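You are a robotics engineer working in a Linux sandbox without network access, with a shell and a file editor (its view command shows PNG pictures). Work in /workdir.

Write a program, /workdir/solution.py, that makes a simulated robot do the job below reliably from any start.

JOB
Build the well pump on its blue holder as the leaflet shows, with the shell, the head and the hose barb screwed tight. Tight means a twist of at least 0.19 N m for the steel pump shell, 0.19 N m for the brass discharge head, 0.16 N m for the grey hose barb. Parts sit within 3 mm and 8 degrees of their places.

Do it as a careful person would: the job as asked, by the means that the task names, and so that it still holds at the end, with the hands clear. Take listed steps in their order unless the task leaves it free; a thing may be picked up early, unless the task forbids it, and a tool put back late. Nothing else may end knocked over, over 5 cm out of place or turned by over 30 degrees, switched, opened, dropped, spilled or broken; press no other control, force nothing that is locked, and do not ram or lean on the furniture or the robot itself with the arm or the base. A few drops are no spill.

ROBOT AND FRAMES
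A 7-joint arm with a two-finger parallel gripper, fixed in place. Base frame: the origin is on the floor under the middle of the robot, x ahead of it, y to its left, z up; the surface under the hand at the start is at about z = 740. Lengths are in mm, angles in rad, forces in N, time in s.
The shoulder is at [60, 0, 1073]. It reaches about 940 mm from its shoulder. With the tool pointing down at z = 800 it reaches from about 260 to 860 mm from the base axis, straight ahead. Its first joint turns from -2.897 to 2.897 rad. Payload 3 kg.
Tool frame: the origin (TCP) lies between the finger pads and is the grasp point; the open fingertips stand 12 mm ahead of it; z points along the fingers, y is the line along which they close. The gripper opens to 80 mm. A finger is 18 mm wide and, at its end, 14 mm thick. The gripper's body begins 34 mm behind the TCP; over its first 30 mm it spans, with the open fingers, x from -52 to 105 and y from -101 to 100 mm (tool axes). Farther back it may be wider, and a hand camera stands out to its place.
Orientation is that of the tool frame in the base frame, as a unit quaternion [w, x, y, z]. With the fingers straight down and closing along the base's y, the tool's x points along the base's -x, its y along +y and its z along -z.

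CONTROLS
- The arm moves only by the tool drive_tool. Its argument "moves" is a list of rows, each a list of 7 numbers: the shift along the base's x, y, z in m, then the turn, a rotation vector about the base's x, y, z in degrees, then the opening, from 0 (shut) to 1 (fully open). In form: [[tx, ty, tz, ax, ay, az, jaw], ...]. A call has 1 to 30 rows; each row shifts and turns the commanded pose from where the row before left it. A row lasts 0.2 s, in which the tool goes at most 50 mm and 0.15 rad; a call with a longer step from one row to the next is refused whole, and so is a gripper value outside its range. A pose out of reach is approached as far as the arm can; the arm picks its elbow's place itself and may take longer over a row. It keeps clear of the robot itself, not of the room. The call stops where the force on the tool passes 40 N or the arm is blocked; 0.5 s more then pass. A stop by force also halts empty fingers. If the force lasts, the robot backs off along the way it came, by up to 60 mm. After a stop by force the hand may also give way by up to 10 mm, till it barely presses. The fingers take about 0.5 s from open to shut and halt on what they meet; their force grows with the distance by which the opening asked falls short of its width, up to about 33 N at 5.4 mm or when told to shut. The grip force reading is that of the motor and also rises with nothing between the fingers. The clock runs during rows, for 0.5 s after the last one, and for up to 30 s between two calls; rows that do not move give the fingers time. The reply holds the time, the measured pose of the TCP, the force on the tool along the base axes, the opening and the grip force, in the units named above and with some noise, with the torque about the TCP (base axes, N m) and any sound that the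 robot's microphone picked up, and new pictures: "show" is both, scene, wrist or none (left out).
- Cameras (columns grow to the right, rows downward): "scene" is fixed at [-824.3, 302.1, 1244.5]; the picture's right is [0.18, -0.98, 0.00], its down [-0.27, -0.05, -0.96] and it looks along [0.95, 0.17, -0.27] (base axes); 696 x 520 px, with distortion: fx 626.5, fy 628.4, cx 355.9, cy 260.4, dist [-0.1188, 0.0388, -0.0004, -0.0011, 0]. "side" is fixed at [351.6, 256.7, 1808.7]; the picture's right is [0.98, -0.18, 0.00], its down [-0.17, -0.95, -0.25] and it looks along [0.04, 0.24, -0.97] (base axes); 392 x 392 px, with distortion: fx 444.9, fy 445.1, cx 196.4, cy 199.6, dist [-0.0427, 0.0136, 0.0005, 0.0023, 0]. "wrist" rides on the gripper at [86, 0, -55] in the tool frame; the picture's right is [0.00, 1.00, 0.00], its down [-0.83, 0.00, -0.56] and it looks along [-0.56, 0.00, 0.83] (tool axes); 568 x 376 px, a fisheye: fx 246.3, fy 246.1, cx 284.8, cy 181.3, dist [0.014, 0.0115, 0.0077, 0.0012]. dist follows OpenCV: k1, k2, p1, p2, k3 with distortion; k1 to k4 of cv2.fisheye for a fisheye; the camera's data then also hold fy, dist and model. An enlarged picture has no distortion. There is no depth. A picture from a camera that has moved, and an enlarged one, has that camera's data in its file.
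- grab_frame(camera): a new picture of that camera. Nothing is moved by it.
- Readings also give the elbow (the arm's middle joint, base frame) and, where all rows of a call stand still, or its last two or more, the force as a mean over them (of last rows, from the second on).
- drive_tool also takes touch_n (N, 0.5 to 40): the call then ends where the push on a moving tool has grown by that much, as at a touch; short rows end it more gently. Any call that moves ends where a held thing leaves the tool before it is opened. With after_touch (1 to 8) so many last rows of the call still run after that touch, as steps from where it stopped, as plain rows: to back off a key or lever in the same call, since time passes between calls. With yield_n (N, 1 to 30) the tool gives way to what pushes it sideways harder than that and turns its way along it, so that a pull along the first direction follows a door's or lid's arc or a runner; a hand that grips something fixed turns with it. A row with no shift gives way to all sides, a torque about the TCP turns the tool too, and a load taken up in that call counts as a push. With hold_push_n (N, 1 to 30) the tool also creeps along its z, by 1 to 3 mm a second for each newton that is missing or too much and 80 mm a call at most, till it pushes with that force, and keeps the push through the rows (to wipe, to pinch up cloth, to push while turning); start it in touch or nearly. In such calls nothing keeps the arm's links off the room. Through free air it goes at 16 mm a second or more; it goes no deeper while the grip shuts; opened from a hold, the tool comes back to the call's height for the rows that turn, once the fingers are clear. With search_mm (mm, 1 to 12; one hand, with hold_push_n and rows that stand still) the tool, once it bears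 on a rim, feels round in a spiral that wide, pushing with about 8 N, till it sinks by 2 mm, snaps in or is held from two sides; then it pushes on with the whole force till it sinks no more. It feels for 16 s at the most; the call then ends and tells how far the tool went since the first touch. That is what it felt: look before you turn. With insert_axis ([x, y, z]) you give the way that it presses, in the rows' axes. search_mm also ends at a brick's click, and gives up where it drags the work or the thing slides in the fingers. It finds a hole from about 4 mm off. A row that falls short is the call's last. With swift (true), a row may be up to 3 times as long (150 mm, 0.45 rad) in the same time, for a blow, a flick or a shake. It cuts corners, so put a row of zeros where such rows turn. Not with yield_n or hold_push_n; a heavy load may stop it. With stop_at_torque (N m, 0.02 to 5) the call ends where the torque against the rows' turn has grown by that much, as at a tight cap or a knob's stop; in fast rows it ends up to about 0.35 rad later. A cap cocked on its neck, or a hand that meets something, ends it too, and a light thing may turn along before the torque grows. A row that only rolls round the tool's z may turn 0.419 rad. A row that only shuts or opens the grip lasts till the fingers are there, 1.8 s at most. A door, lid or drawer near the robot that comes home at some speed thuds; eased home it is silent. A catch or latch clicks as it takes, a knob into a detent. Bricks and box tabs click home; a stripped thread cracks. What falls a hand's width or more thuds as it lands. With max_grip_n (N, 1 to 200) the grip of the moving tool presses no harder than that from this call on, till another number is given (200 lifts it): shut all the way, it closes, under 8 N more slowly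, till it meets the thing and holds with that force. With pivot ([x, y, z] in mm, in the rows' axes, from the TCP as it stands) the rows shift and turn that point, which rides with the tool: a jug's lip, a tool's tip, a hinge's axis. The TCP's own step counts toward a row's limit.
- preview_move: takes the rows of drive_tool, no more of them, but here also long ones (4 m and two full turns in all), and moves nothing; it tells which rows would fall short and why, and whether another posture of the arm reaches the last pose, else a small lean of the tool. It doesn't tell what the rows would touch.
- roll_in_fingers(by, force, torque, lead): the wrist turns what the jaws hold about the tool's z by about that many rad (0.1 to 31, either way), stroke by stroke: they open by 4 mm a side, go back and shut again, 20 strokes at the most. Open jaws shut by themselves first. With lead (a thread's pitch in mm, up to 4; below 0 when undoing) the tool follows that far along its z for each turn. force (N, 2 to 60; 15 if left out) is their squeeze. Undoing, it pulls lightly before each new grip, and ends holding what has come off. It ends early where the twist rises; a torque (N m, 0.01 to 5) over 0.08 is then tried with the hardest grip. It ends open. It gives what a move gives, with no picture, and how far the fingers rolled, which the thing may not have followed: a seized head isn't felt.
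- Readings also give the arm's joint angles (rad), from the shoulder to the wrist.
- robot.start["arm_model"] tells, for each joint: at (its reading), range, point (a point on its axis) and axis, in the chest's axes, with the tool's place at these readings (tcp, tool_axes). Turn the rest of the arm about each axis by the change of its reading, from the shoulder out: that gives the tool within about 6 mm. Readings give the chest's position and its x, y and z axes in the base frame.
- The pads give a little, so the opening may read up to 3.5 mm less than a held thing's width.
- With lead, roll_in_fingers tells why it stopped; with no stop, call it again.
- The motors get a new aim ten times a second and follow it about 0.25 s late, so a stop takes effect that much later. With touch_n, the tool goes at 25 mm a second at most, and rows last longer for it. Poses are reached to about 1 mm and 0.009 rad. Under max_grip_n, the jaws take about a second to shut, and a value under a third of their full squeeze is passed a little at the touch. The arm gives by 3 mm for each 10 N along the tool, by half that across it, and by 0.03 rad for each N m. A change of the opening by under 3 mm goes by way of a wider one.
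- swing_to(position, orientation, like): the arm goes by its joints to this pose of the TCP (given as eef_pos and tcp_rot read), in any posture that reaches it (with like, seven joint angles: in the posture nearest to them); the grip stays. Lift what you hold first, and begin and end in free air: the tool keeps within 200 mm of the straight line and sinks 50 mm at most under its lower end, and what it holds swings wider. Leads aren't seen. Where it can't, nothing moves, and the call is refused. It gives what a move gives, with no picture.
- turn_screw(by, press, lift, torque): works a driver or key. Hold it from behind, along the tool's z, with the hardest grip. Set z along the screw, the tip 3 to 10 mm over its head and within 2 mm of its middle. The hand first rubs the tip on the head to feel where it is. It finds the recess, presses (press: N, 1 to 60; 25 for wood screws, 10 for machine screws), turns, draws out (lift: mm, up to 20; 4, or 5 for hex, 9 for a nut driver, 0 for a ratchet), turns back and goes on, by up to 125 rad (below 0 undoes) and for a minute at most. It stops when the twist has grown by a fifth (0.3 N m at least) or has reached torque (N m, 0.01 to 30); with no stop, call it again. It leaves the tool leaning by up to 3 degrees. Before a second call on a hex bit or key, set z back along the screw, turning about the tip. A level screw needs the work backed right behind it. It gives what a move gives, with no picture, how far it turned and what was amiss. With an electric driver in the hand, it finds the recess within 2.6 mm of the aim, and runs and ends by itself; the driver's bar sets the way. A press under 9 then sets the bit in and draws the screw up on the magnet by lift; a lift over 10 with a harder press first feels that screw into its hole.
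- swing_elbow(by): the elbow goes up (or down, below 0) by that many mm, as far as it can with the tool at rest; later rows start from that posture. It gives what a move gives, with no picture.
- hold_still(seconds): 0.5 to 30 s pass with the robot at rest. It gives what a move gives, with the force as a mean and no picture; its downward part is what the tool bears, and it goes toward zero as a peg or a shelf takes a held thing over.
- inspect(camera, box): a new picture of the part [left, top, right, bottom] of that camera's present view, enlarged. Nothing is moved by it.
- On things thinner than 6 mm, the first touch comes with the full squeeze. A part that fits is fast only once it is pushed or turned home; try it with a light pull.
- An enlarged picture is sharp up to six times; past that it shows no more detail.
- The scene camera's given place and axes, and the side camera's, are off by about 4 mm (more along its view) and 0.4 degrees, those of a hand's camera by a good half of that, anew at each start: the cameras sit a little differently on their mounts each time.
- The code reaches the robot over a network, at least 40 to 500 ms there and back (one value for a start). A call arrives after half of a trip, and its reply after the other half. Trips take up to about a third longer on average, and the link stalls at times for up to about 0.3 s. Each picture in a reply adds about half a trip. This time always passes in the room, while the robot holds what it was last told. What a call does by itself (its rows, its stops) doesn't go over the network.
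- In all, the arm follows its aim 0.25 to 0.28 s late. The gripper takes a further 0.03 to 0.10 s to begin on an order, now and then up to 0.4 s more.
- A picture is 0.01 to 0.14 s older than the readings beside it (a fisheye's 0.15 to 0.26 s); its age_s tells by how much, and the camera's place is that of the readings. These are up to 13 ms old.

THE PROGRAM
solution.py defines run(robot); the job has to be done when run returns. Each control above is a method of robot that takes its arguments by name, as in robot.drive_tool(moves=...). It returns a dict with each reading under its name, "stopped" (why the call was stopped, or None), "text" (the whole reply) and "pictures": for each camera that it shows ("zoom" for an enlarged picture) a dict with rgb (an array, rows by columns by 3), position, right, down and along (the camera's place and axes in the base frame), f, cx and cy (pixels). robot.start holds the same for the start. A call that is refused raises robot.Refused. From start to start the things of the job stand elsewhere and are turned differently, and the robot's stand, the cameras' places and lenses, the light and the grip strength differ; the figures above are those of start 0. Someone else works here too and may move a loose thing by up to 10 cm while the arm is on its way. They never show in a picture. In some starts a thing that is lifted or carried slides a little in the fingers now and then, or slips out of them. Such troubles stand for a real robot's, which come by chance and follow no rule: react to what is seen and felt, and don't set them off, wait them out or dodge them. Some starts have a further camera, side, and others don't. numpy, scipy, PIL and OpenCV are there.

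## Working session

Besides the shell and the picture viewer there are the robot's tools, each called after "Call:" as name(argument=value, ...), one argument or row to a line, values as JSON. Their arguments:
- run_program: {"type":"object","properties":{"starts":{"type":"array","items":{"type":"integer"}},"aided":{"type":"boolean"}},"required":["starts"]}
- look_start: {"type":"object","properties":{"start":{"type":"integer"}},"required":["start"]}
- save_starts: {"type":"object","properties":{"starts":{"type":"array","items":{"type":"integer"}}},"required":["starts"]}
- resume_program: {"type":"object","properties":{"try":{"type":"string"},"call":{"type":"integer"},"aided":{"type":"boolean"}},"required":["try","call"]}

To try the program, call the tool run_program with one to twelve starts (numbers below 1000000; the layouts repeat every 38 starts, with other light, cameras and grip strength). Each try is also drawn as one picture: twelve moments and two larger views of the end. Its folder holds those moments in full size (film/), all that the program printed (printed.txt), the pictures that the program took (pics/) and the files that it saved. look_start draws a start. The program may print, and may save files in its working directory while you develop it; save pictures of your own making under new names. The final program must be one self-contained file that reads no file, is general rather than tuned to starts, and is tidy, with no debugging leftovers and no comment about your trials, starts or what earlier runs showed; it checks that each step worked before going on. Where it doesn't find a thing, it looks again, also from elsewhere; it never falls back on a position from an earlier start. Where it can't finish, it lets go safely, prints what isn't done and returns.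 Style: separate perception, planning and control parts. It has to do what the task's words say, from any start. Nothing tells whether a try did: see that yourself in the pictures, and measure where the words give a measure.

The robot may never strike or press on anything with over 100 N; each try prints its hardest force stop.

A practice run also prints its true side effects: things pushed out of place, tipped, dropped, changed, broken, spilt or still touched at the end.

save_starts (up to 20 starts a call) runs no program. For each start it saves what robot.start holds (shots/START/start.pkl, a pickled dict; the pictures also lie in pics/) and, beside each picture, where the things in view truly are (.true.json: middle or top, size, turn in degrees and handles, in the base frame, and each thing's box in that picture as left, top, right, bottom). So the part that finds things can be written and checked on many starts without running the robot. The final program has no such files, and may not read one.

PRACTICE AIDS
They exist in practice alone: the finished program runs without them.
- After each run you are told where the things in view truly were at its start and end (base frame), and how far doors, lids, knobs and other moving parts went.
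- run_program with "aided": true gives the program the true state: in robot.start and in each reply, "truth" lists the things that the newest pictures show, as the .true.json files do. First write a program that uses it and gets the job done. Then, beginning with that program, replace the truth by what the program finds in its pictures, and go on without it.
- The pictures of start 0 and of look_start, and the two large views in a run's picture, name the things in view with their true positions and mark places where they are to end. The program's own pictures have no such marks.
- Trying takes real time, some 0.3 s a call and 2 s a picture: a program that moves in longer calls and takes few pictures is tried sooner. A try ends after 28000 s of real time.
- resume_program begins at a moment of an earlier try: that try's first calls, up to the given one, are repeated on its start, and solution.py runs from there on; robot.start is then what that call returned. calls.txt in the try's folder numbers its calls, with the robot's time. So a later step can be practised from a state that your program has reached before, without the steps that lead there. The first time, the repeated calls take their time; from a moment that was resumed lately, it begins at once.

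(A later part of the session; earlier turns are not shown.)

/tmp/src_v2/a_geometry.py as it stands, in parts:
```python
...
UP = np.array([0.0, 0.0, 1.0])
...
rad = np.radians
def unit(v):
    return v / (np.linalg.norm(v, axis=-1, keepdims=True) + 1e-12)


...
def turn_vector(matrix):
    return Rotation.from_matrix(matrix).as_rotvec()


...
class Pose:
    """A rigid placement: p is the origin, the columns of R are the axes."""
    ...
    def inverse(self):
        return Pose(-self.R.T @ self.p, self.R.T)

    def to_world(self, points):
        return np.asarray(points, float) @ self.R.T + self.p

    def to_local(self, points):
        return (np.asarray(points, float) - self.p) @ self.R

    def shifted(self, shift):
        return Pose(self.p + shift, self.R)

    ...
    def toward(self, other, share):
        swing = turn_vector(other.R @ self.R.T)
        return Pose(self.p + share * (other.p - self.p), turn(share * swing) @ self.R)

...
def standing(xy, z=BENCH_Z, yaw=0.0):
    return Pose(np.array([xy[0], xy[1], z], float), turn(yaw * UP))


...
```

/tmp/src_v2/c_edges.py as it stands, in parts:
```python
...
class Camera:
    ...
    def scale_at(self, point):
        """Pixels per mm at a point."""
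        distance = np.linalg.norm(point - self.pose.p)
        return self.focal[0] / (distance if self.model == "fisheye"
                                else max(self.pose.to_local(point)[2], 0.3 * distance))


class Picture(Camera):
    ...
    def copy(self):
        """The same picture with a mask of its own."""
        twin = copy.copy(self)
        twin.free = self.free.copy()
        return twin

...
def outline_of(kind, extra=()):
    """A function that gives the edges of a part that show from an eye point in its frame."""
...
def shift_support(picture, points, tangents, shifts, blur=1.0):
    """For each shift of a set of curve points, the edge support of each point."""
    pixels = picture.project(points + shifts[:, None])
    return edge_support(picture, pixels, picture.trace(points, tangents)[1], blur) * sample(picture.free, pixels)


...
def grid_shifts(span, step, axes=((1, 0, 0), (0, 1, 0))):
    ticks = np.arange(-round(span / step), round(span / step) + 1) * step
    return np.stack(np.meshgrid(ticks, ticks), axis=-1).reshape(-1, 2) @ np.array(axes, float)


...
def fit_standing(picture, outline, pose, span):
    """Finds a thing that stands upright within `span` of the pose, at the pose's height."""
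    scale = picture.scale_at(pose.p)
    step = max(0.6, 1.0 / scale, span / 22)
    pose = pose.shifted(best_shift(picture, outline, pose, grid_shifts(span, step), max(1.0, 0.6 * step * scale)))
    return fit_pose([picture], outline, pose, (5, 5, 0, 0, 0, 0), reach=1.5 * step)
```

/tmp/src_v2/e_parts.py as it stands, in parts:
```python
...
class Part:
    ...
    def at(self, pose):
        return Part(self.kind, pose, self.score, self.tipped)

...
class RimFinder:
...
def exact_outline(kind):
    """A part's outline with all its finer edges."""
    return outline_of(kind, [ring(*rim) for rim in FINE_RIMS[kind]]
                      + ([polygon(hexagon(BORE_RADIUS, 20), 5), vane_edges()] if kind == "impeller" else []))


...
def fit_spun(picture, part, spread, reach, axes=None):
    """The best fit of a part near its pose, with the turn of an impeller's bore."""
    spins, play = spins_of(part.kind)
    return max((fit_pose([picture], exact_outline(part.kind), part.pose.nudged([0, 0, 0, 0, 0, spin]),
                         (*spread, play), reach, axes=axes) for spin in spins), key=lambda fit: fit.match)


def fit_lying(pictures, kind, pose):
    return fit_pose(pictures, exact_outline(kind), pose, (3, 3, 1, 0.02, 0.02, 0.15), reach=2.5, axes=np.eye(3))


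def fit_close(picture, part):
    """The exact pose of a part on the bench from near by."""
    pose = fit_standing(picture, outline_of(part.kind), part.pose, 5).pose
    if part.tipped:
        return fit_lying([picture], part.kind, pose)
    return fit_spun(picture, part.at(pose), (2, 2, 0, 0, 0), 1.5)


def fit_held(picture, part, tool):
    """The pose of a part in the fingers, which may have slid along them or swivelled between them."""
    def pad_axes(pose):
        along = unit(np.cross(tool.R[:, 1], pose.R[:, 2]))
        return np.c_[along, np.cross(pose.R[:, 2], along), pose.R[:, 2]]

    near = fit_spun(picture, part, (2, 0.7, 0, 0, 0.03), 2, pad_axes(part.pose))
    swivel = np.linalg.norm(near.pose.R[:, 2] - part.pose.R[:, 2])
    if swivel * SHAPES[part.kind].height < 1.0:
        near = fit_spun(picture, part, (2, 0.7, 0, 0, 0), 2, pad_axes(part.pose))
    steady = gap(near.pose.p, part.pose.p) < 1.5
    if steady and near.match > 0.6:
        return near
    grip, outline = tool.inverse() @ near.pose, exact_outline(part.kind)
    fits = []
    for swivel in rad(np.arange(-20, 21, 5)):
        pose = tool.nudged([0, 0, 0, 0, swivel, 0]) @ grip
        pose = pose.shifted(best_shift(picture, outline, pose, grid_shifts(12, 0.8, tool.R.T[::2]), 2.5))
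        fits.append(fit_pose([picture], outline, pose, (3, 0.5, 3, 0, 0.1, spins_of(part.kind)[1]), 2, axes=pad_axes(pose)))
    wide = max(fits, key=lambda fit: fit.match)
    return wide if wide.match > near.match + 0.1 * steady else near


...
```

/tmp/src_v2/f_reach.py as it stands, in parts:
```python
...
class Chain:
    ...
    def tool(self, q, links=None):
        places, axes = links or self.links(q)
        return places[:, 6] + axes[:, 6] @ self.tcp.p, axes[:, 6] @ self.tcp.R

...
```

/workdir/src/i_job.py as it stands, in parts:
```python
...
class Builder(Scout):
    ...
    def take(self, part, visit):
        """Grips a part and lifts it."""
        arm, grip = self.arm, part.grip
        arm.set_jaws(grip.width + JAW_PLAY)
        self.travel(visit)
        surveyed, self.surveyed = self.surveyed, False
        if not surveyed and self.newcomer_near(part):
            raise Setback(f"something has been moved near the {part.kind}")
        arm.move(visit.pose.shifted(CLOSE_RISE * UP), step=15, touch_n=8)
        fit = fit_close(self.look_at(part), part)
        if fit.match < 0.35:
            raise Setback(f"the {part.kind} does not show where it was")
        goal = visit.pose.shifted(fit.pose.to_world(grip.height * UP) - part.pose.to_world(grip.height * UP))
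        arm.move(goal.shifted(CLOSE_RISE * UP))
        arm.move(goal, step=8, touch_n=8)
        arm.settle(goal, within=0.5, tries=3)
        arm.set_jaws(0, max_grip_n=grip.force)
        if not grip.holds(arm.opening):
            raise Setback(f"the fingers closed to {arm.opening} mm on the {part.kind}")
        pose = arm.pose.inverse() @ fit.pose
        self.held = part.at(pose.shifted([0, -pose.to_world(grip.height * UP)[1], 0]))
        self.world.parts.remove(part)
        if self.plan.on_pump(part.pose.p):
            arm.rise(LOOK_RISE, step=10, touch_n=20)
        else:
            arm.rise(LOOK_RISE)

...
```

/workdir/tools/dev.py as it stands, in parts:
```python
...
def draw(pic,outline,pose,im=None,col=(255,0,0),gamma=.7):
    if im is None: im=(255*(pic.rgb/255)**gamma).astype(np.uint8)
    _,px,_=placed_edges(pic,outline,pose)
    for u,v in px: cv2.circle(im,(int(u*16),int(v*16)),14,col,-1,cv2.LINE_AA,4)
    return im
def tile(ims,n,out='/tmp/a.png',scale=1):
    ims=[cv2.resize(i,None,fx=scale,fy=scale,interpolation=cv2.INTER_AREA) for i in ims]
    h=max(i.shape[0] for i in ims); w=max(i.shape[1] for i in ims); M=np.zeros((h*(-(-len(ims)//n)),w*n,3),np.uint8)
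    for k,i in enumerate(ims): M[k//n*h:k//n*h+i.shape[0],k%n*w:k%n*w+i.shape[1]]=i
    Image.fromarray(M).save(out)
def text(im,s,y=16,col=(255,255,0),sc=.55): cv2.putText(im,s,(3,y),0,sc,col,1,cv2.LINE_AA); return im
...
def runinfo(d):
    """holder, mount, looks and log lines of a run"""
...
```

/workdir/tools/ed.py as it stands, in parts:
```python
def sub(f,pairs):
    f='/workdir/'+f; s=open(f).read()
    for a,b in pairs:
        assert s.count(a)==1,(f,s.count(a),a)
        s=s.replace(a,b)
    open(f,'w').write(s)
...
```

Call:
run_program(
  starts=[40,46,52,55,56,60,61],
)

```text
start 40: the program ran to its end; ended at 857 s after 467 calls; force stops 0; side effects: none; picture: runs/035_start40/film.png
truly, at the start (base frame, mm): intake screen middle [331.0, 607.0, 751.0], turned -119.0 degrees; cream impeller middle [169.0, 343.0, 750.0], turned -76.0 degrees; black diffuser middle [226.0, 427.0, 752.0], turned -142.0 degrees; cream impeller middle [134.0, 467.0, 750.0], turned 148.0 degrees; black diffuser middle [-18.0, 408.0, 752.0], turned 109.0 degrees; cream impeller middle [167.0, 689.0, 750.0], turned 88.0 degrees; black diffuser middle [88.0, 558.0, 752.0], turned -12.0 degrees; cream impeller middle [260.0, 643.0, 750.0], turned 176.0 degrees; black diffuser middle [49.0, 630.0, 752.0], turned 0.0 degrees; green top bearing middle [477.0, 357.0, 750.0], turned -3.0 degrees; orange check poppet middle [101.0, 410.0, 752.0], turned 76.0 degrees; steel pump shell middle [487.0, 737.0, 794.0], turned 47.0 degrees; brass discharge head middle [324.0, 394.0, 762.0], turned 54.0 degrees; grey hose barb middle [350.0, 475.0, 762.0], turned 151.0 degrees
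truly, at the end (base frame, mm): intake screen middle [216.0, 538.0, 789.0], turned -101.0 degrees; cream impeller middle [215.0, 538.0, 884.0], turned -60.0 degrees; black diffuser middle [215.0, 538.0, 842.0], turned -127.0 degrees; cream impeller middle [215.0, 538.0, 825.0], turned 119.0 degrees; black diffuser middle [215.0, 538.0, 822.0], turned 62.0 degrees; cream impeller middle [215.0, 538.0, 845.0], turned 60.0 degrees; black diffuser middle [215.0, 538.0, 862.0], turned -27.0 degrees; cream impeller middle [215.0, 538.0, 865.0], turned -175.0 degrees; black diffuser middle [215.0, 538.0, 882.0], turned -15.0 degrees; green top bearing middle [215.0, 538.0, 900.0], turned 28.0 degrees; orange check poppet middle [215.0, 538.0, 947.0], turned 58.0 degrees; steel pump shell middle [215.0, 538.0, 855.0], turned 18.0 degrees; brass discharge head middle [215.0, 538.0, 923.0], turned 63.0 degrees; grey hose barb middle [215.0, 538.0, 958.0], turned 141.0 degrees; well pump leaflet middle [220.0, 823.0, 873.0], turned -1.0 degrees
The pump is built and screwed tight.

start 46: the program ran to its end; ended at 942 s after 485 calls; force stops 0; side effects: none; picture: runs/035_start46/film.png
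truly, at the start (base frame, mm): intake screen middle [530.0, -47.0, 751.0], turned 143.0 degrees; cream impeller middle [634.0, -48.0, 750.0], turned -29.0 degrees; black diffuser middle [343.0, 110.0, 752.0], turned 145.0 degrees; cream impeller middle [419.0, 56.0, 750.0], turned 116.0 degrees; black diffuser middle [447.0, 159.0, 752.0], turned 56.0 degrees; cream impeller middle [561.0, 294.0, 750.0], turned -52.0 degrees; black diffuser middle [436.0, 275.0, 752.0], turned -120.0 degrees; cream impeller middle [495.0, 81.0, 750.0], turned 168.0 degrees; black diffuser middle [733.0, 222.0, 752.0], turned -142.0 degrees; green top bearing middle [742.0, -148.0, 750.0], turned 141.0 degrees; orange check poppet middle [580.0, 213.0, 752.0], turned 12.0 degrees; steel pump shell middle [724.0, 21.0, 794.0], turned -61.0 degrees; brass discharge head middle [871.0, -13.0, 762.0], turned 157.0 degrees; grey hose barb middle [674.0, -114.0, 762.0], turned 14.0 degrees; yellow gasket carton middle [318.0, 389.0, 749.0], turned 39.0 degrees; blue tape reel middle [249.0, 320.0, 748.0], turned -45.0 degrees
truly, at the end (base frame, mm): intake screen middle [638.0, 123.0, 789.0], turned 157.0 degrees; cream impeller middle [638.0, 123.0, 865.0], turned 19.0 degrees; black diffuser middle [638.0, 122.0, 882.0], turned 145.0 degrees; cream impeller middle [638.0, 123.0, 885.0], turned 140.0 degrees; black diffuser middle [638.0, 122.0, 842.0], turned 70.0 degrees; cream impeller middle [638.0, 123.0, 825.0], turned -44.0 degrees; black diffuser middle [638.0, 123.0, 822.0], turned -165.0 degrees; cream impeller middle [638.0, 122.0, 845.0], turned -163.0 degrees; black diffuser middle [638.0, 122.0, 862.0], turned -156.0 degrees; green top bearing middle [638.0, 123.0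, 900.0], turned 173.0 degrees; orange check poppet middle [638.0, 123.0, 947.0], turned -5.0 degrees; steel pump shell middle [638.0, 123.0, 855.0], turned -42.0 degrees; brass discharge head middle [638.0, 123.0, 923.0], turned 161.0 degrees; grey hose barb middle [638.0, 123.0, 958.0], turned 33.0 degrees; well pump leaflet middle [903.0, 344.0, 873.0], turned -46.0 degrees
The pump is built and screwed tight.

start 52: the program ran to its end; ended at 945 s after 448 calls; force stops 0; side effects: none; picture: runs/035_start52/film.png
truly, at the start (base frame, mm): intake screen middle [477.0, 366.0, 751.0], turned -158.0 degrees; cream impeller middle [86.0, 534.0, 750.0], turned 158.0 degrees; black diffuser middle [307.0, 327.0, 752.0], turned 121.0 degrees; cream impeller middle [182.0, 359.0, 750.0], turned 37.0 degrees; black diffuser middle [192.0, 626.0, 752.0], turned 179.0 degrees; cream impeller middle [293.0, 433.0, 750.0], turned 98.0 degrees; black diffuser middle [105.0, 418.0, 752.0], turned 22.0 degrees; cream impeller middle [278.0, 656.0, 750.0], turned -24.0 degrees; black diffuser middle [40.0, 695.0, 752.0], turned -159.0 degrees; green top bearing middle [531.0, 546.0, 750.0], turned 85.0 degrees; orange check poppet middle [174.0, 474.0, 752.0], turned 117.0 degrees; steel pump shell middle [456.0, 662.0, 794.0], turned 40.0 degrees; brass discharge head middle [444.0, 572.0, 762.0], turned 99.0 degrees; grey hose barb middle [433.0, 444.0, 762.0], turned 100.0 degrees; yellow gasket carton middle [-150.0, 500.0, 749.0], turned 84.0 degrees; blue tape reel middle [-150.0, 403.0, 748.0], turned 0.0 degrees
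truly, at the end (base frame, mm): intake screen middle [265.0, 538.0, 789.0], turned -146.0 degrees; cream impeller middle [265.0, 538.0, 825.0], turned 180.0 degrees; black diffuser middle [265.0, 538.0, 822.0], turned 121.0 degrees; cream impeller middle [265.0, 538.0, 885.0], turned 59.0 degrees; black diffuser middle [265.0, 537.0, 862.0], turned 149.0 degrees; cream impeller middle [265.0, 538.0, 845.0], turned 120.0 degrees; black diffuser middle [265.0, 538.0, 842.0], turned 7.0 degrees; cream impeller middle [265.0, 538.0, 865.0], turned 0.0 degrees; black diffuser middle [265.0, 537.0, 882.0], turned -174.0 degrees; green top bearing middle [265.0, 538.0, 900.0], turned 100.0 degrees; orange check poppet middle [265.0, 538.0, 947.0], turned 111.0 degrees; steel pump shell middle [265.0, 538.0, 855.0], turned 55.0 degrees; brass discharge head middle [265.0, 538.0, 923.0], turned 111.0 degrees; grey hose barb middle [265.0, 538.0, 957.0], turned 111.0 degrees; well pump leaflet middle [328.0, 837.0, 873.0], turned -3.0 degrees
The pump is built and screwed tight.

start 55: the program ran to its end; ended at 904 s after 508 calls; force stops 0; side effects: none; picture: runs/035_start55/film.png
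truly, at the start (base frame, mm): intake screen middle [817.0, 120.0, 751.0], turned 12.0 degrees; cream impeller middle [492.0, 23.0, 750.0], turned 104.0 degrees; black diffuser middle [267.0, 227.0, 752.0], turned -81.0 degrees; cream impeller middle [600.0, 216.0, 750.0], turned 61.0 degrees; black diffuser middle [385.0, 381.0, 752.0], turned 168.0 degrees; cream impeller middle [646.0, 302.0, 750.0], turned 123.0 degrees; black diffuser middle [235.0, 344.0, 752.0], turned 109.0 degrees; cream impeller middle [358.0, 186.0, 750.0], turned -97.0 degrees; black diffuser middle [487.0, 466.0, 752.0], turned 78.0 degrees; green top bearing middle [456.0, 143.0, 750.0], turned -178.0 degrees; orange check poppet middle [733.0, 245.0, 752.0], turned 102.0 degrees; steel pump shell middle [581.0, 392.0, 794.0], turned 84.0 degrees; brass discharge head middle [609.0, 87.0, 762.0], turned 166.0 degrees; grey hose barb middle [580.0, -28.0, 762.0], turned -49.0 degrees
truly, at the end (base frame, mm): intake screen middle [496.0, 264.0, 789.0], turned 11.0 degrees; cream impeller middle [497.0, 264.0, 825.0], turned 135.0 degrees; black diffuser middle [497.0, 264.0, 862.0], turned -67.0 degrees; cream impeller middle [497.0, 264.0, 865.0], turned 74.0 degrees; black diffuser middle [497.0, 264.0, 842.0], turned 152.0 degrees; cream impeller middle [497.0, 264.0, 845.0], turned 136.0 degrees; black diffuser middle [497.0, 264.0, 882.0], turned 80.0 degrees; black diffuser middle [497.0, 264.0, 822.0], turned 62.0 degrees; green top bearing middle [497.0, 264.0, 900.0], turned -164.0 degrees; orange check poppet middle [497.0, 264.0, 947.0], turned 117.0 degrees; steel pump shell middle [497.0, 264.0, 855.0], turned 85.0 degrees; brass discharge head middle [497.0, 264.0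, 923.0], turned 163.0 degrees; grey hose barb middle [497.0, 264.0, 958.0], turned -9.0 degrees; well pump leaflet middle [684.0, 539.0, 873.0], turned -49.0 degrees
Setback: the head does not show where it was.
The pump is built and screwed tight.

start 56: the program ran to its end; ended at 1007 s after 520 calls; force stops 0; side effects: none; picture: runs/035_start56/film.png
truly, at the start (base frame, mm): intake screen middle [444.0, 487.0, 751.0], turned 95.0 degrees; cream impeller middle [103.0, 577.0, 750.0], turned 87.0 degrees; black diffuser middle [113.0, 394.0, 752.0], turned -33.0 degrees; cream impeller middle [375.0, 484.0, 750.0], turned -3.0 degrees; black diffuser middle [87.0, 293.0, 752.0], turned 108.0 degrees; cream impeller middle [371.0, 387.0, 750.0], turned -58.0 degrees; black diffuser middle [186.0, 587.0, 752.0], turned -113.0 degrees; cream impeller middle [377.0, 573.0, 750.0], turned 52.0 degrees; black diffuser middle [60.0, 639.0, 752.0], turned 177.0 degrees; green top bearing middle [601.0, 592.0, 750.0], turned 94.0 degrees; orange check poppet middle [231.0, 351.0, 752.0], turned -5.0 degrees; steel pump shell middle [300.0, 628.0, 794.0], turned 65.0 degrees; brass discharge head middle [511.0, 330.0, 762.0], turned 167.0 degrees; grey hose barb middle [500.0, 420.0, 762.0], turned 5.0 degrees
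truly, at the end (base frame, mm): intake screen middle [265.0, 488.0, 789.0], turned 101.0 degrees; cream impeller middle [265.0, 488.0, 845.0], turned 61.0 degrees; black diffuser middle [265.0, 488.0, 822.0], turned -48.0 degrees; cream impeller middle [265.0, 488.0, 865.0], turned 0.0 degrees; black diffuser middle [265.0, 488.0, 842.0], turned 93.0 degrees; cream impeller middle [265.0, 488.0, 825.0], turned -60.0 degrees; black diffuser middle [265.0, 488.0, 882.0], turned -113.0 degrees; cream impeller middle [265.0, 488.0, 885.0], turned 61.0 degrees; black diffuser middle [265.0, 488.0, 862.0], turned 147.0 degrees; green top bearing middle [265.0, 488.0, 900.0], turned 108.0 degrees; orange check poppet middle [265.0, 488.0, 947.0], turned -5.0 degrees; steel pump shell middle [265.0, 488.0, 855.0], turned 65.0 degrees; brass discharge head middle [265.0, 488.0, 923.0], turned -170.0 degrees; grey hose barb middle [265.0, 488.0, 958.0], turned 38.0 degrees; well pump leaflet middle [331.0, 808.0, 873.0], turned -2.0 degrees
Setback: the impeller does not show where it was.
Setback: the shell does not show where it was.
The pump is built and screwed tight.

start 60: the program ran to its end; ended at 1110 s after 574 calls; force stops 0; side effects: none; picture: runs/035_start60/film.png
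truly, at the start (base frame, mm): intake screen middle [653.0, 66.0, 751.0], turned 101.0 degrees; cream impeller middle [531.0, 132.0, 750.0], turned -108.0 degrees; black diffuser middle [322.0, 436.0, 752.0], turned 131.0 degrees; cream impeller middle [334.0, 279.0, 750.0], turned -69.0 degrees; black diffuser middle [455.0, 318.0, 752.0], turned -141.0 degrees; cream impeller middle [545.0, 230.0, 750.0], turned -160.0 degrees; black diffuser middle [513.0, 546.0, 752.0], turned -3.0 degrees; cream impeller middle [557.0, 477.0, 750.0], turned 173.0 degrees; black diffuser middle [683.0, 429.0, 752.0], turned 50.0 degrees; green top bearing middle [780.0, 123.0, 750.0], turned 147.0 degrees; orange check poppet middle [637.0, -36.0, 752.0], turned 137.0 degrees; steel pump shell middle [909.0, 248.0, 794.0], turned 142.0 degrees; brass discharge head middle [711.0, 241.0, 762.0], turned 58.0 degrees; grey hose barb middle [493.0, 436.0, 762.0], turned -27.0 degrees
truly, at the end (base frame, mm): intake screen middle [568.0, 335.0, 789.0], turned 122.0 degrees; cream impeller middle [568.0, 335.0, 825.0], turned -105.0 degrees; black diffuser middle [568.0, 334.0, 862.0], turned 88.0 degrees; cream impeller middle [568.0, 335.0, 884.0], turned -44.0 degrees; black diffuser middle [568.0, 334.0, 842.0], turned -140.0 degrees; cream impeller middle [568.0, 334.0, 865.0], turned -165.0 degrees; black diffuser middle [568.0, 334.0, 822.0], turned -33.0 degrees; cream impeller middle [568.0, 335.0, 845.0], turned 134.0 degrees; black diffuser middle [568.0, 334.0, 882.0], turned 51.0 degrees; green top bearing middle [568.0, 334.0, 900.0], turned 169.0 degrees; orange check poppet middle [568.0, 335.0, 947.0], turned 167.0 degrees; steel pump shell middle [568.0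, 335.0, 855.0], turned 134.0 degrees; brass discharge head middle [568.0, 335.0, 923.0], turned 65.0 degrees; grey hose barb middle [568.0, 335.0, 958.0], turned -38.0 degrees; well pump leaflet middle [798.0, 544.0, 873.0], turned -46.0 degrees
Setback: the diffuser does not show where it was.
Setback: the impeller does not keep still in the fingers.
The pump is built and screwed tight.

start 61: the program ran to its end; ended at 960 s after 509 calls; force stops 0; side effects: none; picture: runs/035_start61/film.png
truly, at the start (base frame, mm): intake screen middle [498.0, 363.0, 751.0], turned 89.0 degrees; cream impeller middle [198.0, 683.0, 750.0], turned -75.0 degrees; black diffuser middle [172.0, 538.0, 752.0], turned -69.0 degrees; cream impeller middle [340.0, 429.0, 750.0], turned 55.0 degrees; black diffuser middle [307.0, 647.0, 752.0], turned 85.0 degrees; cream impeller middle [186.0, 607.0, 750.0], turned 102.0 degrees; black diffuser middle [111.0, 631.0, 752.0], turned 117.0 degrees; cream impeller middle [75.0, 399.0, 750.0], turned 117.0 degrees; black diffuser middle [166.0, 380.0, 752.0], turned 164.0 degrees; green top bearing middle [495.0, 452.0, 750.0], turned 156.0 degrees; orange check poppet middle [567.0, 676.0, 752.0], turned 148.0 degrees; steel pump shell middle [450.0, 633.0, 794.0], turned -163.0 degrees; brass discharge head middle [544.0, 592.0, 762.0], turned -74.0 degrees; grey hose barb middle [607.0, 462.0, 762.0], turned 157.0 degrees
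truly, at the end (base frame, mm): intake screen middle [316.0, 538.0, 789.0], turned 101.0 degrees; cream impeller middle [315.0, 538.0, 865.0], turned -61.0 degrees; black diffuser middle [315.0, 538.0, 842.0], turned -83.0 degrees; cream impeller middle [315.0, 538.0, 825.0], turned 60.0 degrees; black diffuser middle [315.0, 538.0, 882.0], turned 85.0 degrees; cream impeller middle [315.0, 538.0, 845.0], turned 59.0 degrees; black diffuser middle [315.0, 538.0, 862.0], turned 103.0 degrees; cream impeller middle [315.0, 538.0, 884.0], turned 120.0 degrees; black diffuser middle [315.0, 538.0, 822.0], turned 119.0 degrees; green top bearing middle [315.0, 538.0, 900.0], turned 173.0 degrees; orange check poppet middle [315.0, 538.0, 947.0], turned 131.0 degrees; steel pump shell middle [315.0, 538.0, 855.0], turned -163.0 degrees; brass discharge head middle [315.0, 538.0, 923.0], turned -64.0 degrees; grey hose barb middle [315.0, 538.0, 957.0], turned -177.0 degrees; well pump leaflet middle [242.0, 826.0, 873.0], turned -1.0 degrees
Setback: the hand was stopped on its way.
The pump is built and screwed tight.
```

```bash
cd /workdir; python3 tools/chk.py 035 | cut -c1-150; grep -B14 "does not keep still" runs/035_start60/log.txt | cut -c1-160
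```

```text
# 035_start40 [467 t857.4 c80] END 4 holder [215.12 537.9  740.71
   418 s14 drive_tool STOP it sank and bears again, or is held from two sides; the commanded pose is now the measured one [214.8, 537.9, 957.6] F [0.2
   443 s15 drive_tool STOP it sank and bears again, or is held from two sides; the commanded pose is now the measured one [214.8, 537.1, 974.1] F [0.0
   touches s4:92 s6:109 s7:156 s10:150 s12:155 s13:199 s14:226 s15:238 8
# 035_start46 [485 t942.4 c82] END 4 holder [638.53 122.54 740.3 
   84 s3 inhand 0.75 100 [-0.19 -0.06 -0.  ] [-0.03 -0.02  8.67]
   touches s4:89 s5:152 s6:110 s7:160 s8:129 s13:201 s14:225 s15:233 8
# 035_start52 [448 t944.7 c79] END 4 holder [265.04 538.06 740.07
   136 s5 inhand 0.76 102 [-0.35 -0.05 -0.  ] [-0.01  0.    7.02]
   194 s7 inhand 0.81 102 [0.44 0.   0.12] [ 2.15  3.62 -9.5 ]
   312 s12 inhand 0.49 136 [0.82 0.26 0.  ] [-0.    0.78  0.  ]
   touches s4:89 s8:130 s10:149 s12:155 s13:198 s15:232 6
# 035_start55 [508 t904.3 c89] END 4 holder [497.13 264.   740.56
   88 s3 inhand 0.8 103 [-1.53  0.02  0.39] [ 0.22  2.46 12.75]
   141 s5 inhand 0.73 111 [ 2.14 -0.05 -0.44] [-0.    1.63 -0.77]
   369 s13 close 0.08 [-1.75  6.61]
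   369 s13 SETBACK take the head does not show where it was
   395 s13 survey 3 min 0.79
   458 s14 drive_tool STOP it sank and bears again, or is held from two sides; the commanded pose is now the measured one [497.0, 264.5, 957.2] F [0.7
   touches s4:89 s8:130 s10:150 s12:156 s13:199 s14:225 s15:233 7
# 035_start56 [520 t1006.9 c117] END holder [265.02 487.83 740.07
   46 s2 close 0.41 [ 0.77 -0.25]
   78 s3 close 0.05 [-5.68 -1.7 ]
   78 s3 SETBACK take the impeller does not show where it was
   104 s3 survey 13 min 0.75
   117 s3 inhand 0.85 101 [-0.4  -0.06 -0.  ] [ 0.   -0.   18.64]
   168 s5 inhand 0.7 105 [ 0.43 -0.13 -0.  ] [ 0.04 -0.   13.44]
   228 s7 inhand 0.73 111 [2.09 0.02 2.43] [ 0.16  1.79 10.83]
   340 s12 close 0.34 [-3.65  0.54]
   340 s12 SETBACK take the shell does not show where it was
   366 s12 survey 4 min 0.78
   touches s4:88 s6:108 s8:129 s10:149 s12:155 s13:198 s15:232 7
# 035_start60 [574 t1110.3 c125] END holder [567.67 334.62 740.39
   142 s5 inhand 0.74 103 [-0.66 -0.74 -0.  ] [ 0.02  0.01 -8.81]
   163 s6 close 0.07 [-5.32 -2.22]
   163 s6 SETBACK take the diffuser does not show where it was
   189 s6 survey 10 min 0.75
   233 s7 inhand 0.4 143 [-7.78  0.26 13.64] [-0.43 -0.28 20.92]
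   236 s7 inhand 0.51 114 [  6.42  -0.85 -10.43] [  2.43 -10.61 -24.33]
   239 s7 inhand 0.69 120 [ 2.76 -0.23 -0.18] [-0.1  11.78  1.3 ]
   239 s7 SETBACK put_on the impeller does not keep still in the fingers
   240 s7 parked [569.29  80.07 740.39] tilt 0 lean 1
   243 s7 inhand 0.74 140 [-1.56  0.22  4.94] [-0.01 -1.12  5.67]
   243 s7 parked [569.29  80.07 740.39] tilt 0 lean 1
   274 s7 survey 9 min 0.67
   touches s4:89 s7:30 s8:129 s9:164 s11:179 s12:155 s13:201 s15:233 8
# 035_start61 [509 t959.9 c90] END 4 holder [314.99 537.86 740.17
   144 s5 inhand 0.85 111 [-0.6   0.02  3.31] [-0.11  1.59 -3.31]
   374 s13 drive_tool STOP the held thing left the tool; the commanded pose is now the measured one [542.3, 593.3, 904.1] F [-0.4, 0.0, 0.2]
   374 s13 SETBACK take the hand was stopped on its way
   401 s13 survey 3 min 0.66
   touches s4:89 s8:128 s10:148 s12:155 4
[189 t297.6 c75]  take diffuser  [456. 318.] [-68. -91.] lean 43 head 0 cost 2.6
[194 t328.6 c75]   close 0.78 [-1.56  0.62]
[202 t339.4 c75]   taken op 47.0 held [-13.29  -0.08  14.28]
[205 t342.5 c76]   inhand 0.76 181 [ 0.05 -0.74  0.04] [0. 0. 0.]
[217 t359.4 c76]   released 90.0 rest 90
[218 t359.4 c76]   axis 0.8 171 [ 0.3 -0.2 91.2] 1.2
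[218 t359.4 c76] == step 7 (impeller)
[218 t359.4 c76]  take impeller  [546. 229.] [ 59. -91.] lean 0 head -105 cost 0.7
[222 t365.8 c77]   wide hea[712 242]0.74 imp[546 229]0.82
[224 t371.1 c78]   close 0.77 [0.44 0.41]
[230 t380.6 c78]   taken op 12.8 held [-0.3   0.12 21.21]
[233 t383.4 c80]   inhand 0.4 143 [-7.78  0.26 13.64] [-0.43 -0.28 20.92]
[236 t388.2 c82]   inhand 0.51 114 [  6.42  -0.85 -10.43] [  2.43 -10.61 -24.33]
[239 t393.3 c83]   inhand 0.69 120 [ 2.76 -0.23 -0.18] [-0.1  11.78  1.3 ]
[239 t393.3 c83] SETBACK put_on the impeller does not keep still in the fingers
```

```bash
cd /workdir; grep -E "== step|axis|released| take " runs/035_start55/log.txt | sed -n 24,40p | cut -c1-120; grep -E "survey|take shell|close 0.34" runs/035_start56/log.txt | cut -c1-130; cat > /tmp/v.py <<'E'
exec(open('/workdir/tools/dev.py').read())
ims=[]
H,log,pic=runinfo('/workdir/runs/035_start60')
for n in (233,236,239,243): ims.append(text(pic(n).rgb.copy(),f'60 {n}'))
H,log,pic=runinfo('/workdir/runs/035_start56')
p=pic(340); ims.append(draw(p,exact_outline('shell'),standing((300,628))))
n=[n for n,l in log if l.startswith('close') and n>366][0]; p=pic(n); ims.append(text(p.rgb.copy(),str(n)))
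tile(ims,3,scale=.7)
E
python3 /tmp/v.py; grep -A3 "^\[366" runs/035_start56/log.txt | cut -c1-150
```

```text
[202 t298.9 c61]   axis 0.88 90 [  0.3  -0.3 115.4] 0.8
[202 t298.9 c61] == step 8 (diffuser)
[202 t298.9 c61]  take diffuser  [266. 226.] [-138. -190.] lean 43 head -105 cost 2.3
[233 t337.8 c63]   released 109.9 rest 110
[234 t337.8 c63]   axis 0.77 151 [ -0.3  -0.8 107.9] 2.0
[234 t337.8 c63] == step 9 (impeller)
[234 t337.8 c63]  take impeller  [360. 185.] [ -42. -153.] lean 15 head -135 cost 1.3
[260 t370.6 c65]   released 133.5 rest 135
[261 t370.6 c66]   axis 0.88 91 [  0.3  -1.3 134.5] 0.5
[261 t370.6 c66] == step 10 (diffuser)
[261 t370.6 c66]  take diffuser  [235. 344.] [-242. -128.] lean 0 head -60 cost 1.1
[289 t406.9 c68]   released 130.0 rest 130
[290 t406.9 c68]   axis 0.77 182 [ -0.9  -1.1 129.6] 0.4
[290 t406.9 c68] == step 11 (bearing)
[290 t406.9 c68]  take bearing  [457. 142.] [  57. -115.] lean 0 head -105 cost 0.5
[315 t437.1 c69]   released 148.6 rest 150
[316 t437.1 c69]   axis 0.92 174 [ -0.1  -0.7 149. ] 0.4
[41 t50.7 c41] survey 14 she[301 627]0.93 hea[510 330]0.79 bea[602 592]0.95 pop[231 350]0.88 dif[112 394]0.94 dif[185 589]0.93 dif
[104 t160.9 c63] survey 13 she[302 628]0.93 hea[512 329]0.82 bea[602 592]0.94 pop[230 351]0.87 dif[186 588]0.93 dif[ 87 293]0.93 d
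[334 t503.9 c91]  take shell  [302. 628.] [ 37. 140.] lean 0 head 15 cost 0.5
[340 t516.1 c92]   close 0.34 [-3.65  0.54]
[366 t537.0 c103] survey 4 she[301 627]0.93 hea[511 330]0.81 pop[230 350]0.88 bar[500 419]0.78
[366 t537.0 c105]  take shell  [301. 627.] [ 36. 139.] lean 0 head -165 cost 0.6
[366 t537.0 c103] survey 4 she[301 627]0.93 hea[511 330]0.81 pop[230 350]0.88 bar[500 419]0.78
[366 t537.0 c103] == step 12 (shell)
[366 t537.0 c105]  take shell  [301. 627.] [ 36. 139.] lean 0 head -165 cost 0.6
[371 t560.6 c106]   close 0.58 [-0.35  1.22]
[377 t568.8 c106]   taken op 53.3 held [-0.03  0.15 90.13]
[380 t571.8 c107]   inhand 0.66 130 [ 1.11 -0.08 -0.45] [ 0.    0.51 -0.  ]
```

View /tmp/a.png

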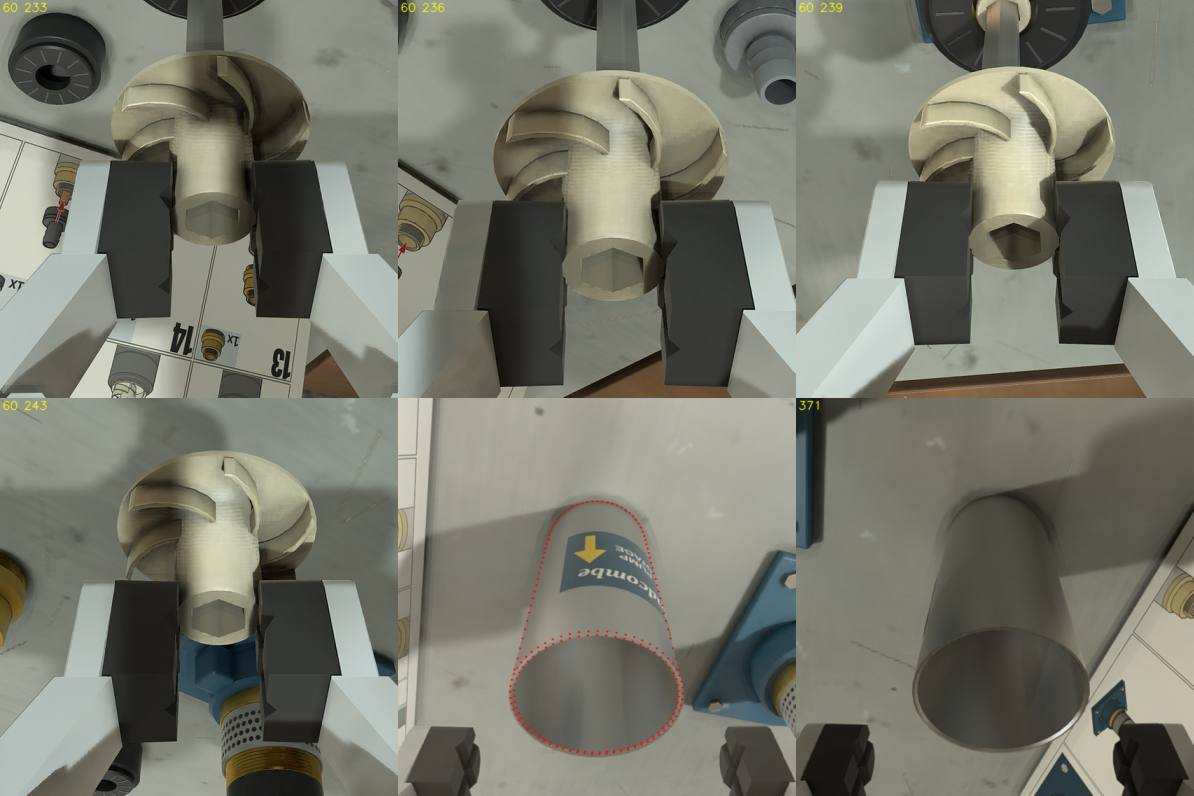

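```bash
cd /workdir; cat > /tmp/v.py <<'E'
exec(open('/workdir/tools/dev.py').read())
np.set_printoptions(precision=2,suppress=True)
H,log,pic=runinfo('/workdir/runs/035_start56')
p=pic(340); part=Part('shell',standing((302,628),H.p[2]))
a=fit_standing(p,outline_of('shell'),part.pose,5); print(a.pose.p,a.match)
for pose in (a.pose,part.pose,standing((300,628),H.p[2])):
    f=fit_spun(p,part.at(pose),(2,2,0,0,0),1.5); print(f.pose.p,f.match,f.count)
sh=grid_shifts(5,.6); pts,tan=outline_of('shell')(part.pose.to_local(p.pose.p))
for blur in (1,1.5,2,3):
    s=shift_support(p,part.pose.to_world(pts),tan,sh,blur).mean(axis=1); o=np.argsort(-s)[:4]; print(blur,p.scale_at(part.pose.p),[(sh[i][:2].round(1).tolist(),round(float(s[i]),2)) for i in o])
H,log,pic=runinfo('/workdir/runs/035_start60')
p=pic(233); c=pic(224); f=fit_close(c,Part('impeller',standing((546,229),H.p[2]))); print(f.match,np.degrees(f.pose.yaw))
held=Pose(np.array([-0.3,0.12,21.21]),c.tool.R.T@f.pose.R); part=Part('impeller',p.tool@held)
def ax(pose): 
    along = unit(np.cross(p.tool.R[:, 1], pose.R[:, 2])); return np.c_[along, np.cross(pose.R[:, 2], along), pose.R[:, 2]]
for drop in (0,3,6,9):
  for sp in ((2,.7,0,0,.03),(2,.7,2,0,.03)):
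    t=time.time(); f=fit_spun(p,part.at(part.pose.shifted(-drop*UP)),sp,2,ax(part.pose)); print(drop,sp,round(f.match,2),p.tool.R.T@(f.pose.p-part.pose.p),np.degrees(p.tool.R.T@turn_vector(f.pose.R@part.pose.R.T)),round(time.time()-t,1))
E
OMP_NUM_THREADS=1 python3 /tmp/v.py
```

```text
[299.8  628.04 740.07] 0.46737241016701014
[299.8  628.04 740.07] 0.4720855511599394 196
[300.54 628.16 740.07] 0.4095501684147735 196
[299.8  628.04 740.07] 0.4721188599749818 196
1 2.724564116892907 [([-2.4, 0.0], 0.74), ([-1.8, 0.0], 0.73), ([-4.2, 0.0], 0.73), ([-3.0, 0.0], 0.72)]
1.5 2.724564116892907 [([-3.0, 0.0], 0.81), ([-3.6, 0.0], 0.78), ([-4.2, 0.0], 0.76), ([-2.4, -0.6], 0.75)]
2 2.724564116892907 [([-3.0, 0.0], 0.84), ([-3.6, 0.0], 0.8), ([-3.0, -0.6], 0.79), ([-3.0, 0.6], 0.79)]
3 2.724564116892907 [([-3.0, -0.6], 0.84), ([-3.0, 0.0], 0.84), ([-2.4, -0.6], 0.82), ([-3.6, -0.6], 0.81)]
0.7685033343995928 19.831382809117944
0 (2, 0.7, 0, 0, 0.03) 0.28 [ 0.34  0.39 -0.  ] [  0.23  -2.43 -15.96] 0.3
0 (2, 0.7, 2, 0, 0.03) 0.28 [-0.16  0.46  0.64] [  0.17  -1.79 -15.92] 0.4
3 (2, 0.7, 0, 0, 0.03) 0.7 [ 1.41 -0.83  3.  ] [0.   0.13 2.91] 0.3
3 (2, 0.7, 2, 0, 0.03) 0.76 [-0.68 -0.72  4.26] [ 0.   -0.4   3.86] 0.4
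6 (2, 0.7, 0, 0, 0.03) 0.45 [-1.07 -0.64  6.  ] [-0.    0.17 -1.71] 0.6
6 (2, 0.7, 2, 0, 0.03) 0.49 [-0.26 -0.71  4.23] [-0.   -2.53 -0.06] 0.5
9 (2, 0.7, 0, 0, 0.03) 0.32 [-0.39 -0.5   9.  ] [ 0.   -2.09  4.42] 0.3
9 (2, 0.7, 2, 0, 0.03) 0.33 [-2.67  0.21 11.03] [0.16 1.51 9.95] 0.3
```

```bash
cd /workdir; cat > /tmp/e9.py <<'E'
exec(open('/workdir/tools/ed.py').read())
sub('src/e_parts.py',[("""    pose = fit_standing(picture, outline_of(part.kind), part.pose, 5).pose
    if part.tipped:
        return fit_lying([picture], part.kind, pose)
    return fit_spun(picture, part.at(pose), (2, 2, 0, 0, 0), 1.5)
""","""    found = fit_standing(picture, outline_of(part.kind), part.pose, 5).pose
    return max((fit_lying([picture], part.kind, pose) if part.tipped
                else fit_spun(picture, part.at(pose), (2, 2, 0, 0, 0), 1.5)
                for pose in (found, found.toward(part.pose, 0.5), part.pose)), key=lambda fit: fit.match)
"""),
("""    fits = []
    for swivel in rad(np.arange(-20, 21, 5)):""","""    fits = [fit_spun(picture, part.at(part.pose.shifted(-slide * UP)), (2, 0.7, 2, 0, 0.03), 2, pad_axes(part.pose))
            for slide in (2, 4, 6, 9)]
    for swivel in rad(np.arange(-20, 21, 5)):""")])
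sub('src/i_job.py',[("if fit.match < 0.35:","if fit.match < 0.3:")])
E
python3 /tmp/e9.py; ./mk.sh exp/debug.py; cat > /tmp/v.py <<'E'
exec(open('/workdir/tools/dev.py').read())
np.set_printoptions(precision=2,suppress=True)
H,log,pic=runinfo('/workdir/runs/035_start60')
p=pic(233); c=pic(224); f=fit_close(c,Part('impeller',standing((546,229),H.p[2]))); print(f.match,np.degrees(f.pose.yaw))
held=Pose(np.array([-0.3,0.12,21.21]),c.tool.R.T@f.pose.R)
for n in (233,236,239,243):
    p=pic(n); part=Part('impeller',p.tool@held); f=fit_held(p,part,p.tool); held=p.tool.inverse()@f.pose; print(n,f.match,p.tool.R.T@(f.pose.p-part.pose.p),np.degrees(p.tool.R.T@turn_vector(f.pose.R@part.pose.R.T)))
E
OMP_NUM_THREADS=1 python3 /tmp/v.py
```

```text
2111 solution.py
0.7686083017760336 19.8307214649908
233 0.76270934531077 [-0.7  -0.72  4.28] [ 0.   -0.38  3.9 ]
236 0.693671666021403 [-0.01 -0.07  0.  ] [-0.    0.    0.14]
239 0.716908224769988 [-0.05 -0.06  0.  ] [-0.01  0.01  1.15]
243 0.7263689497565231 [0.41 0.15 3.82] [ 0.01  0.07 -1.06]
```

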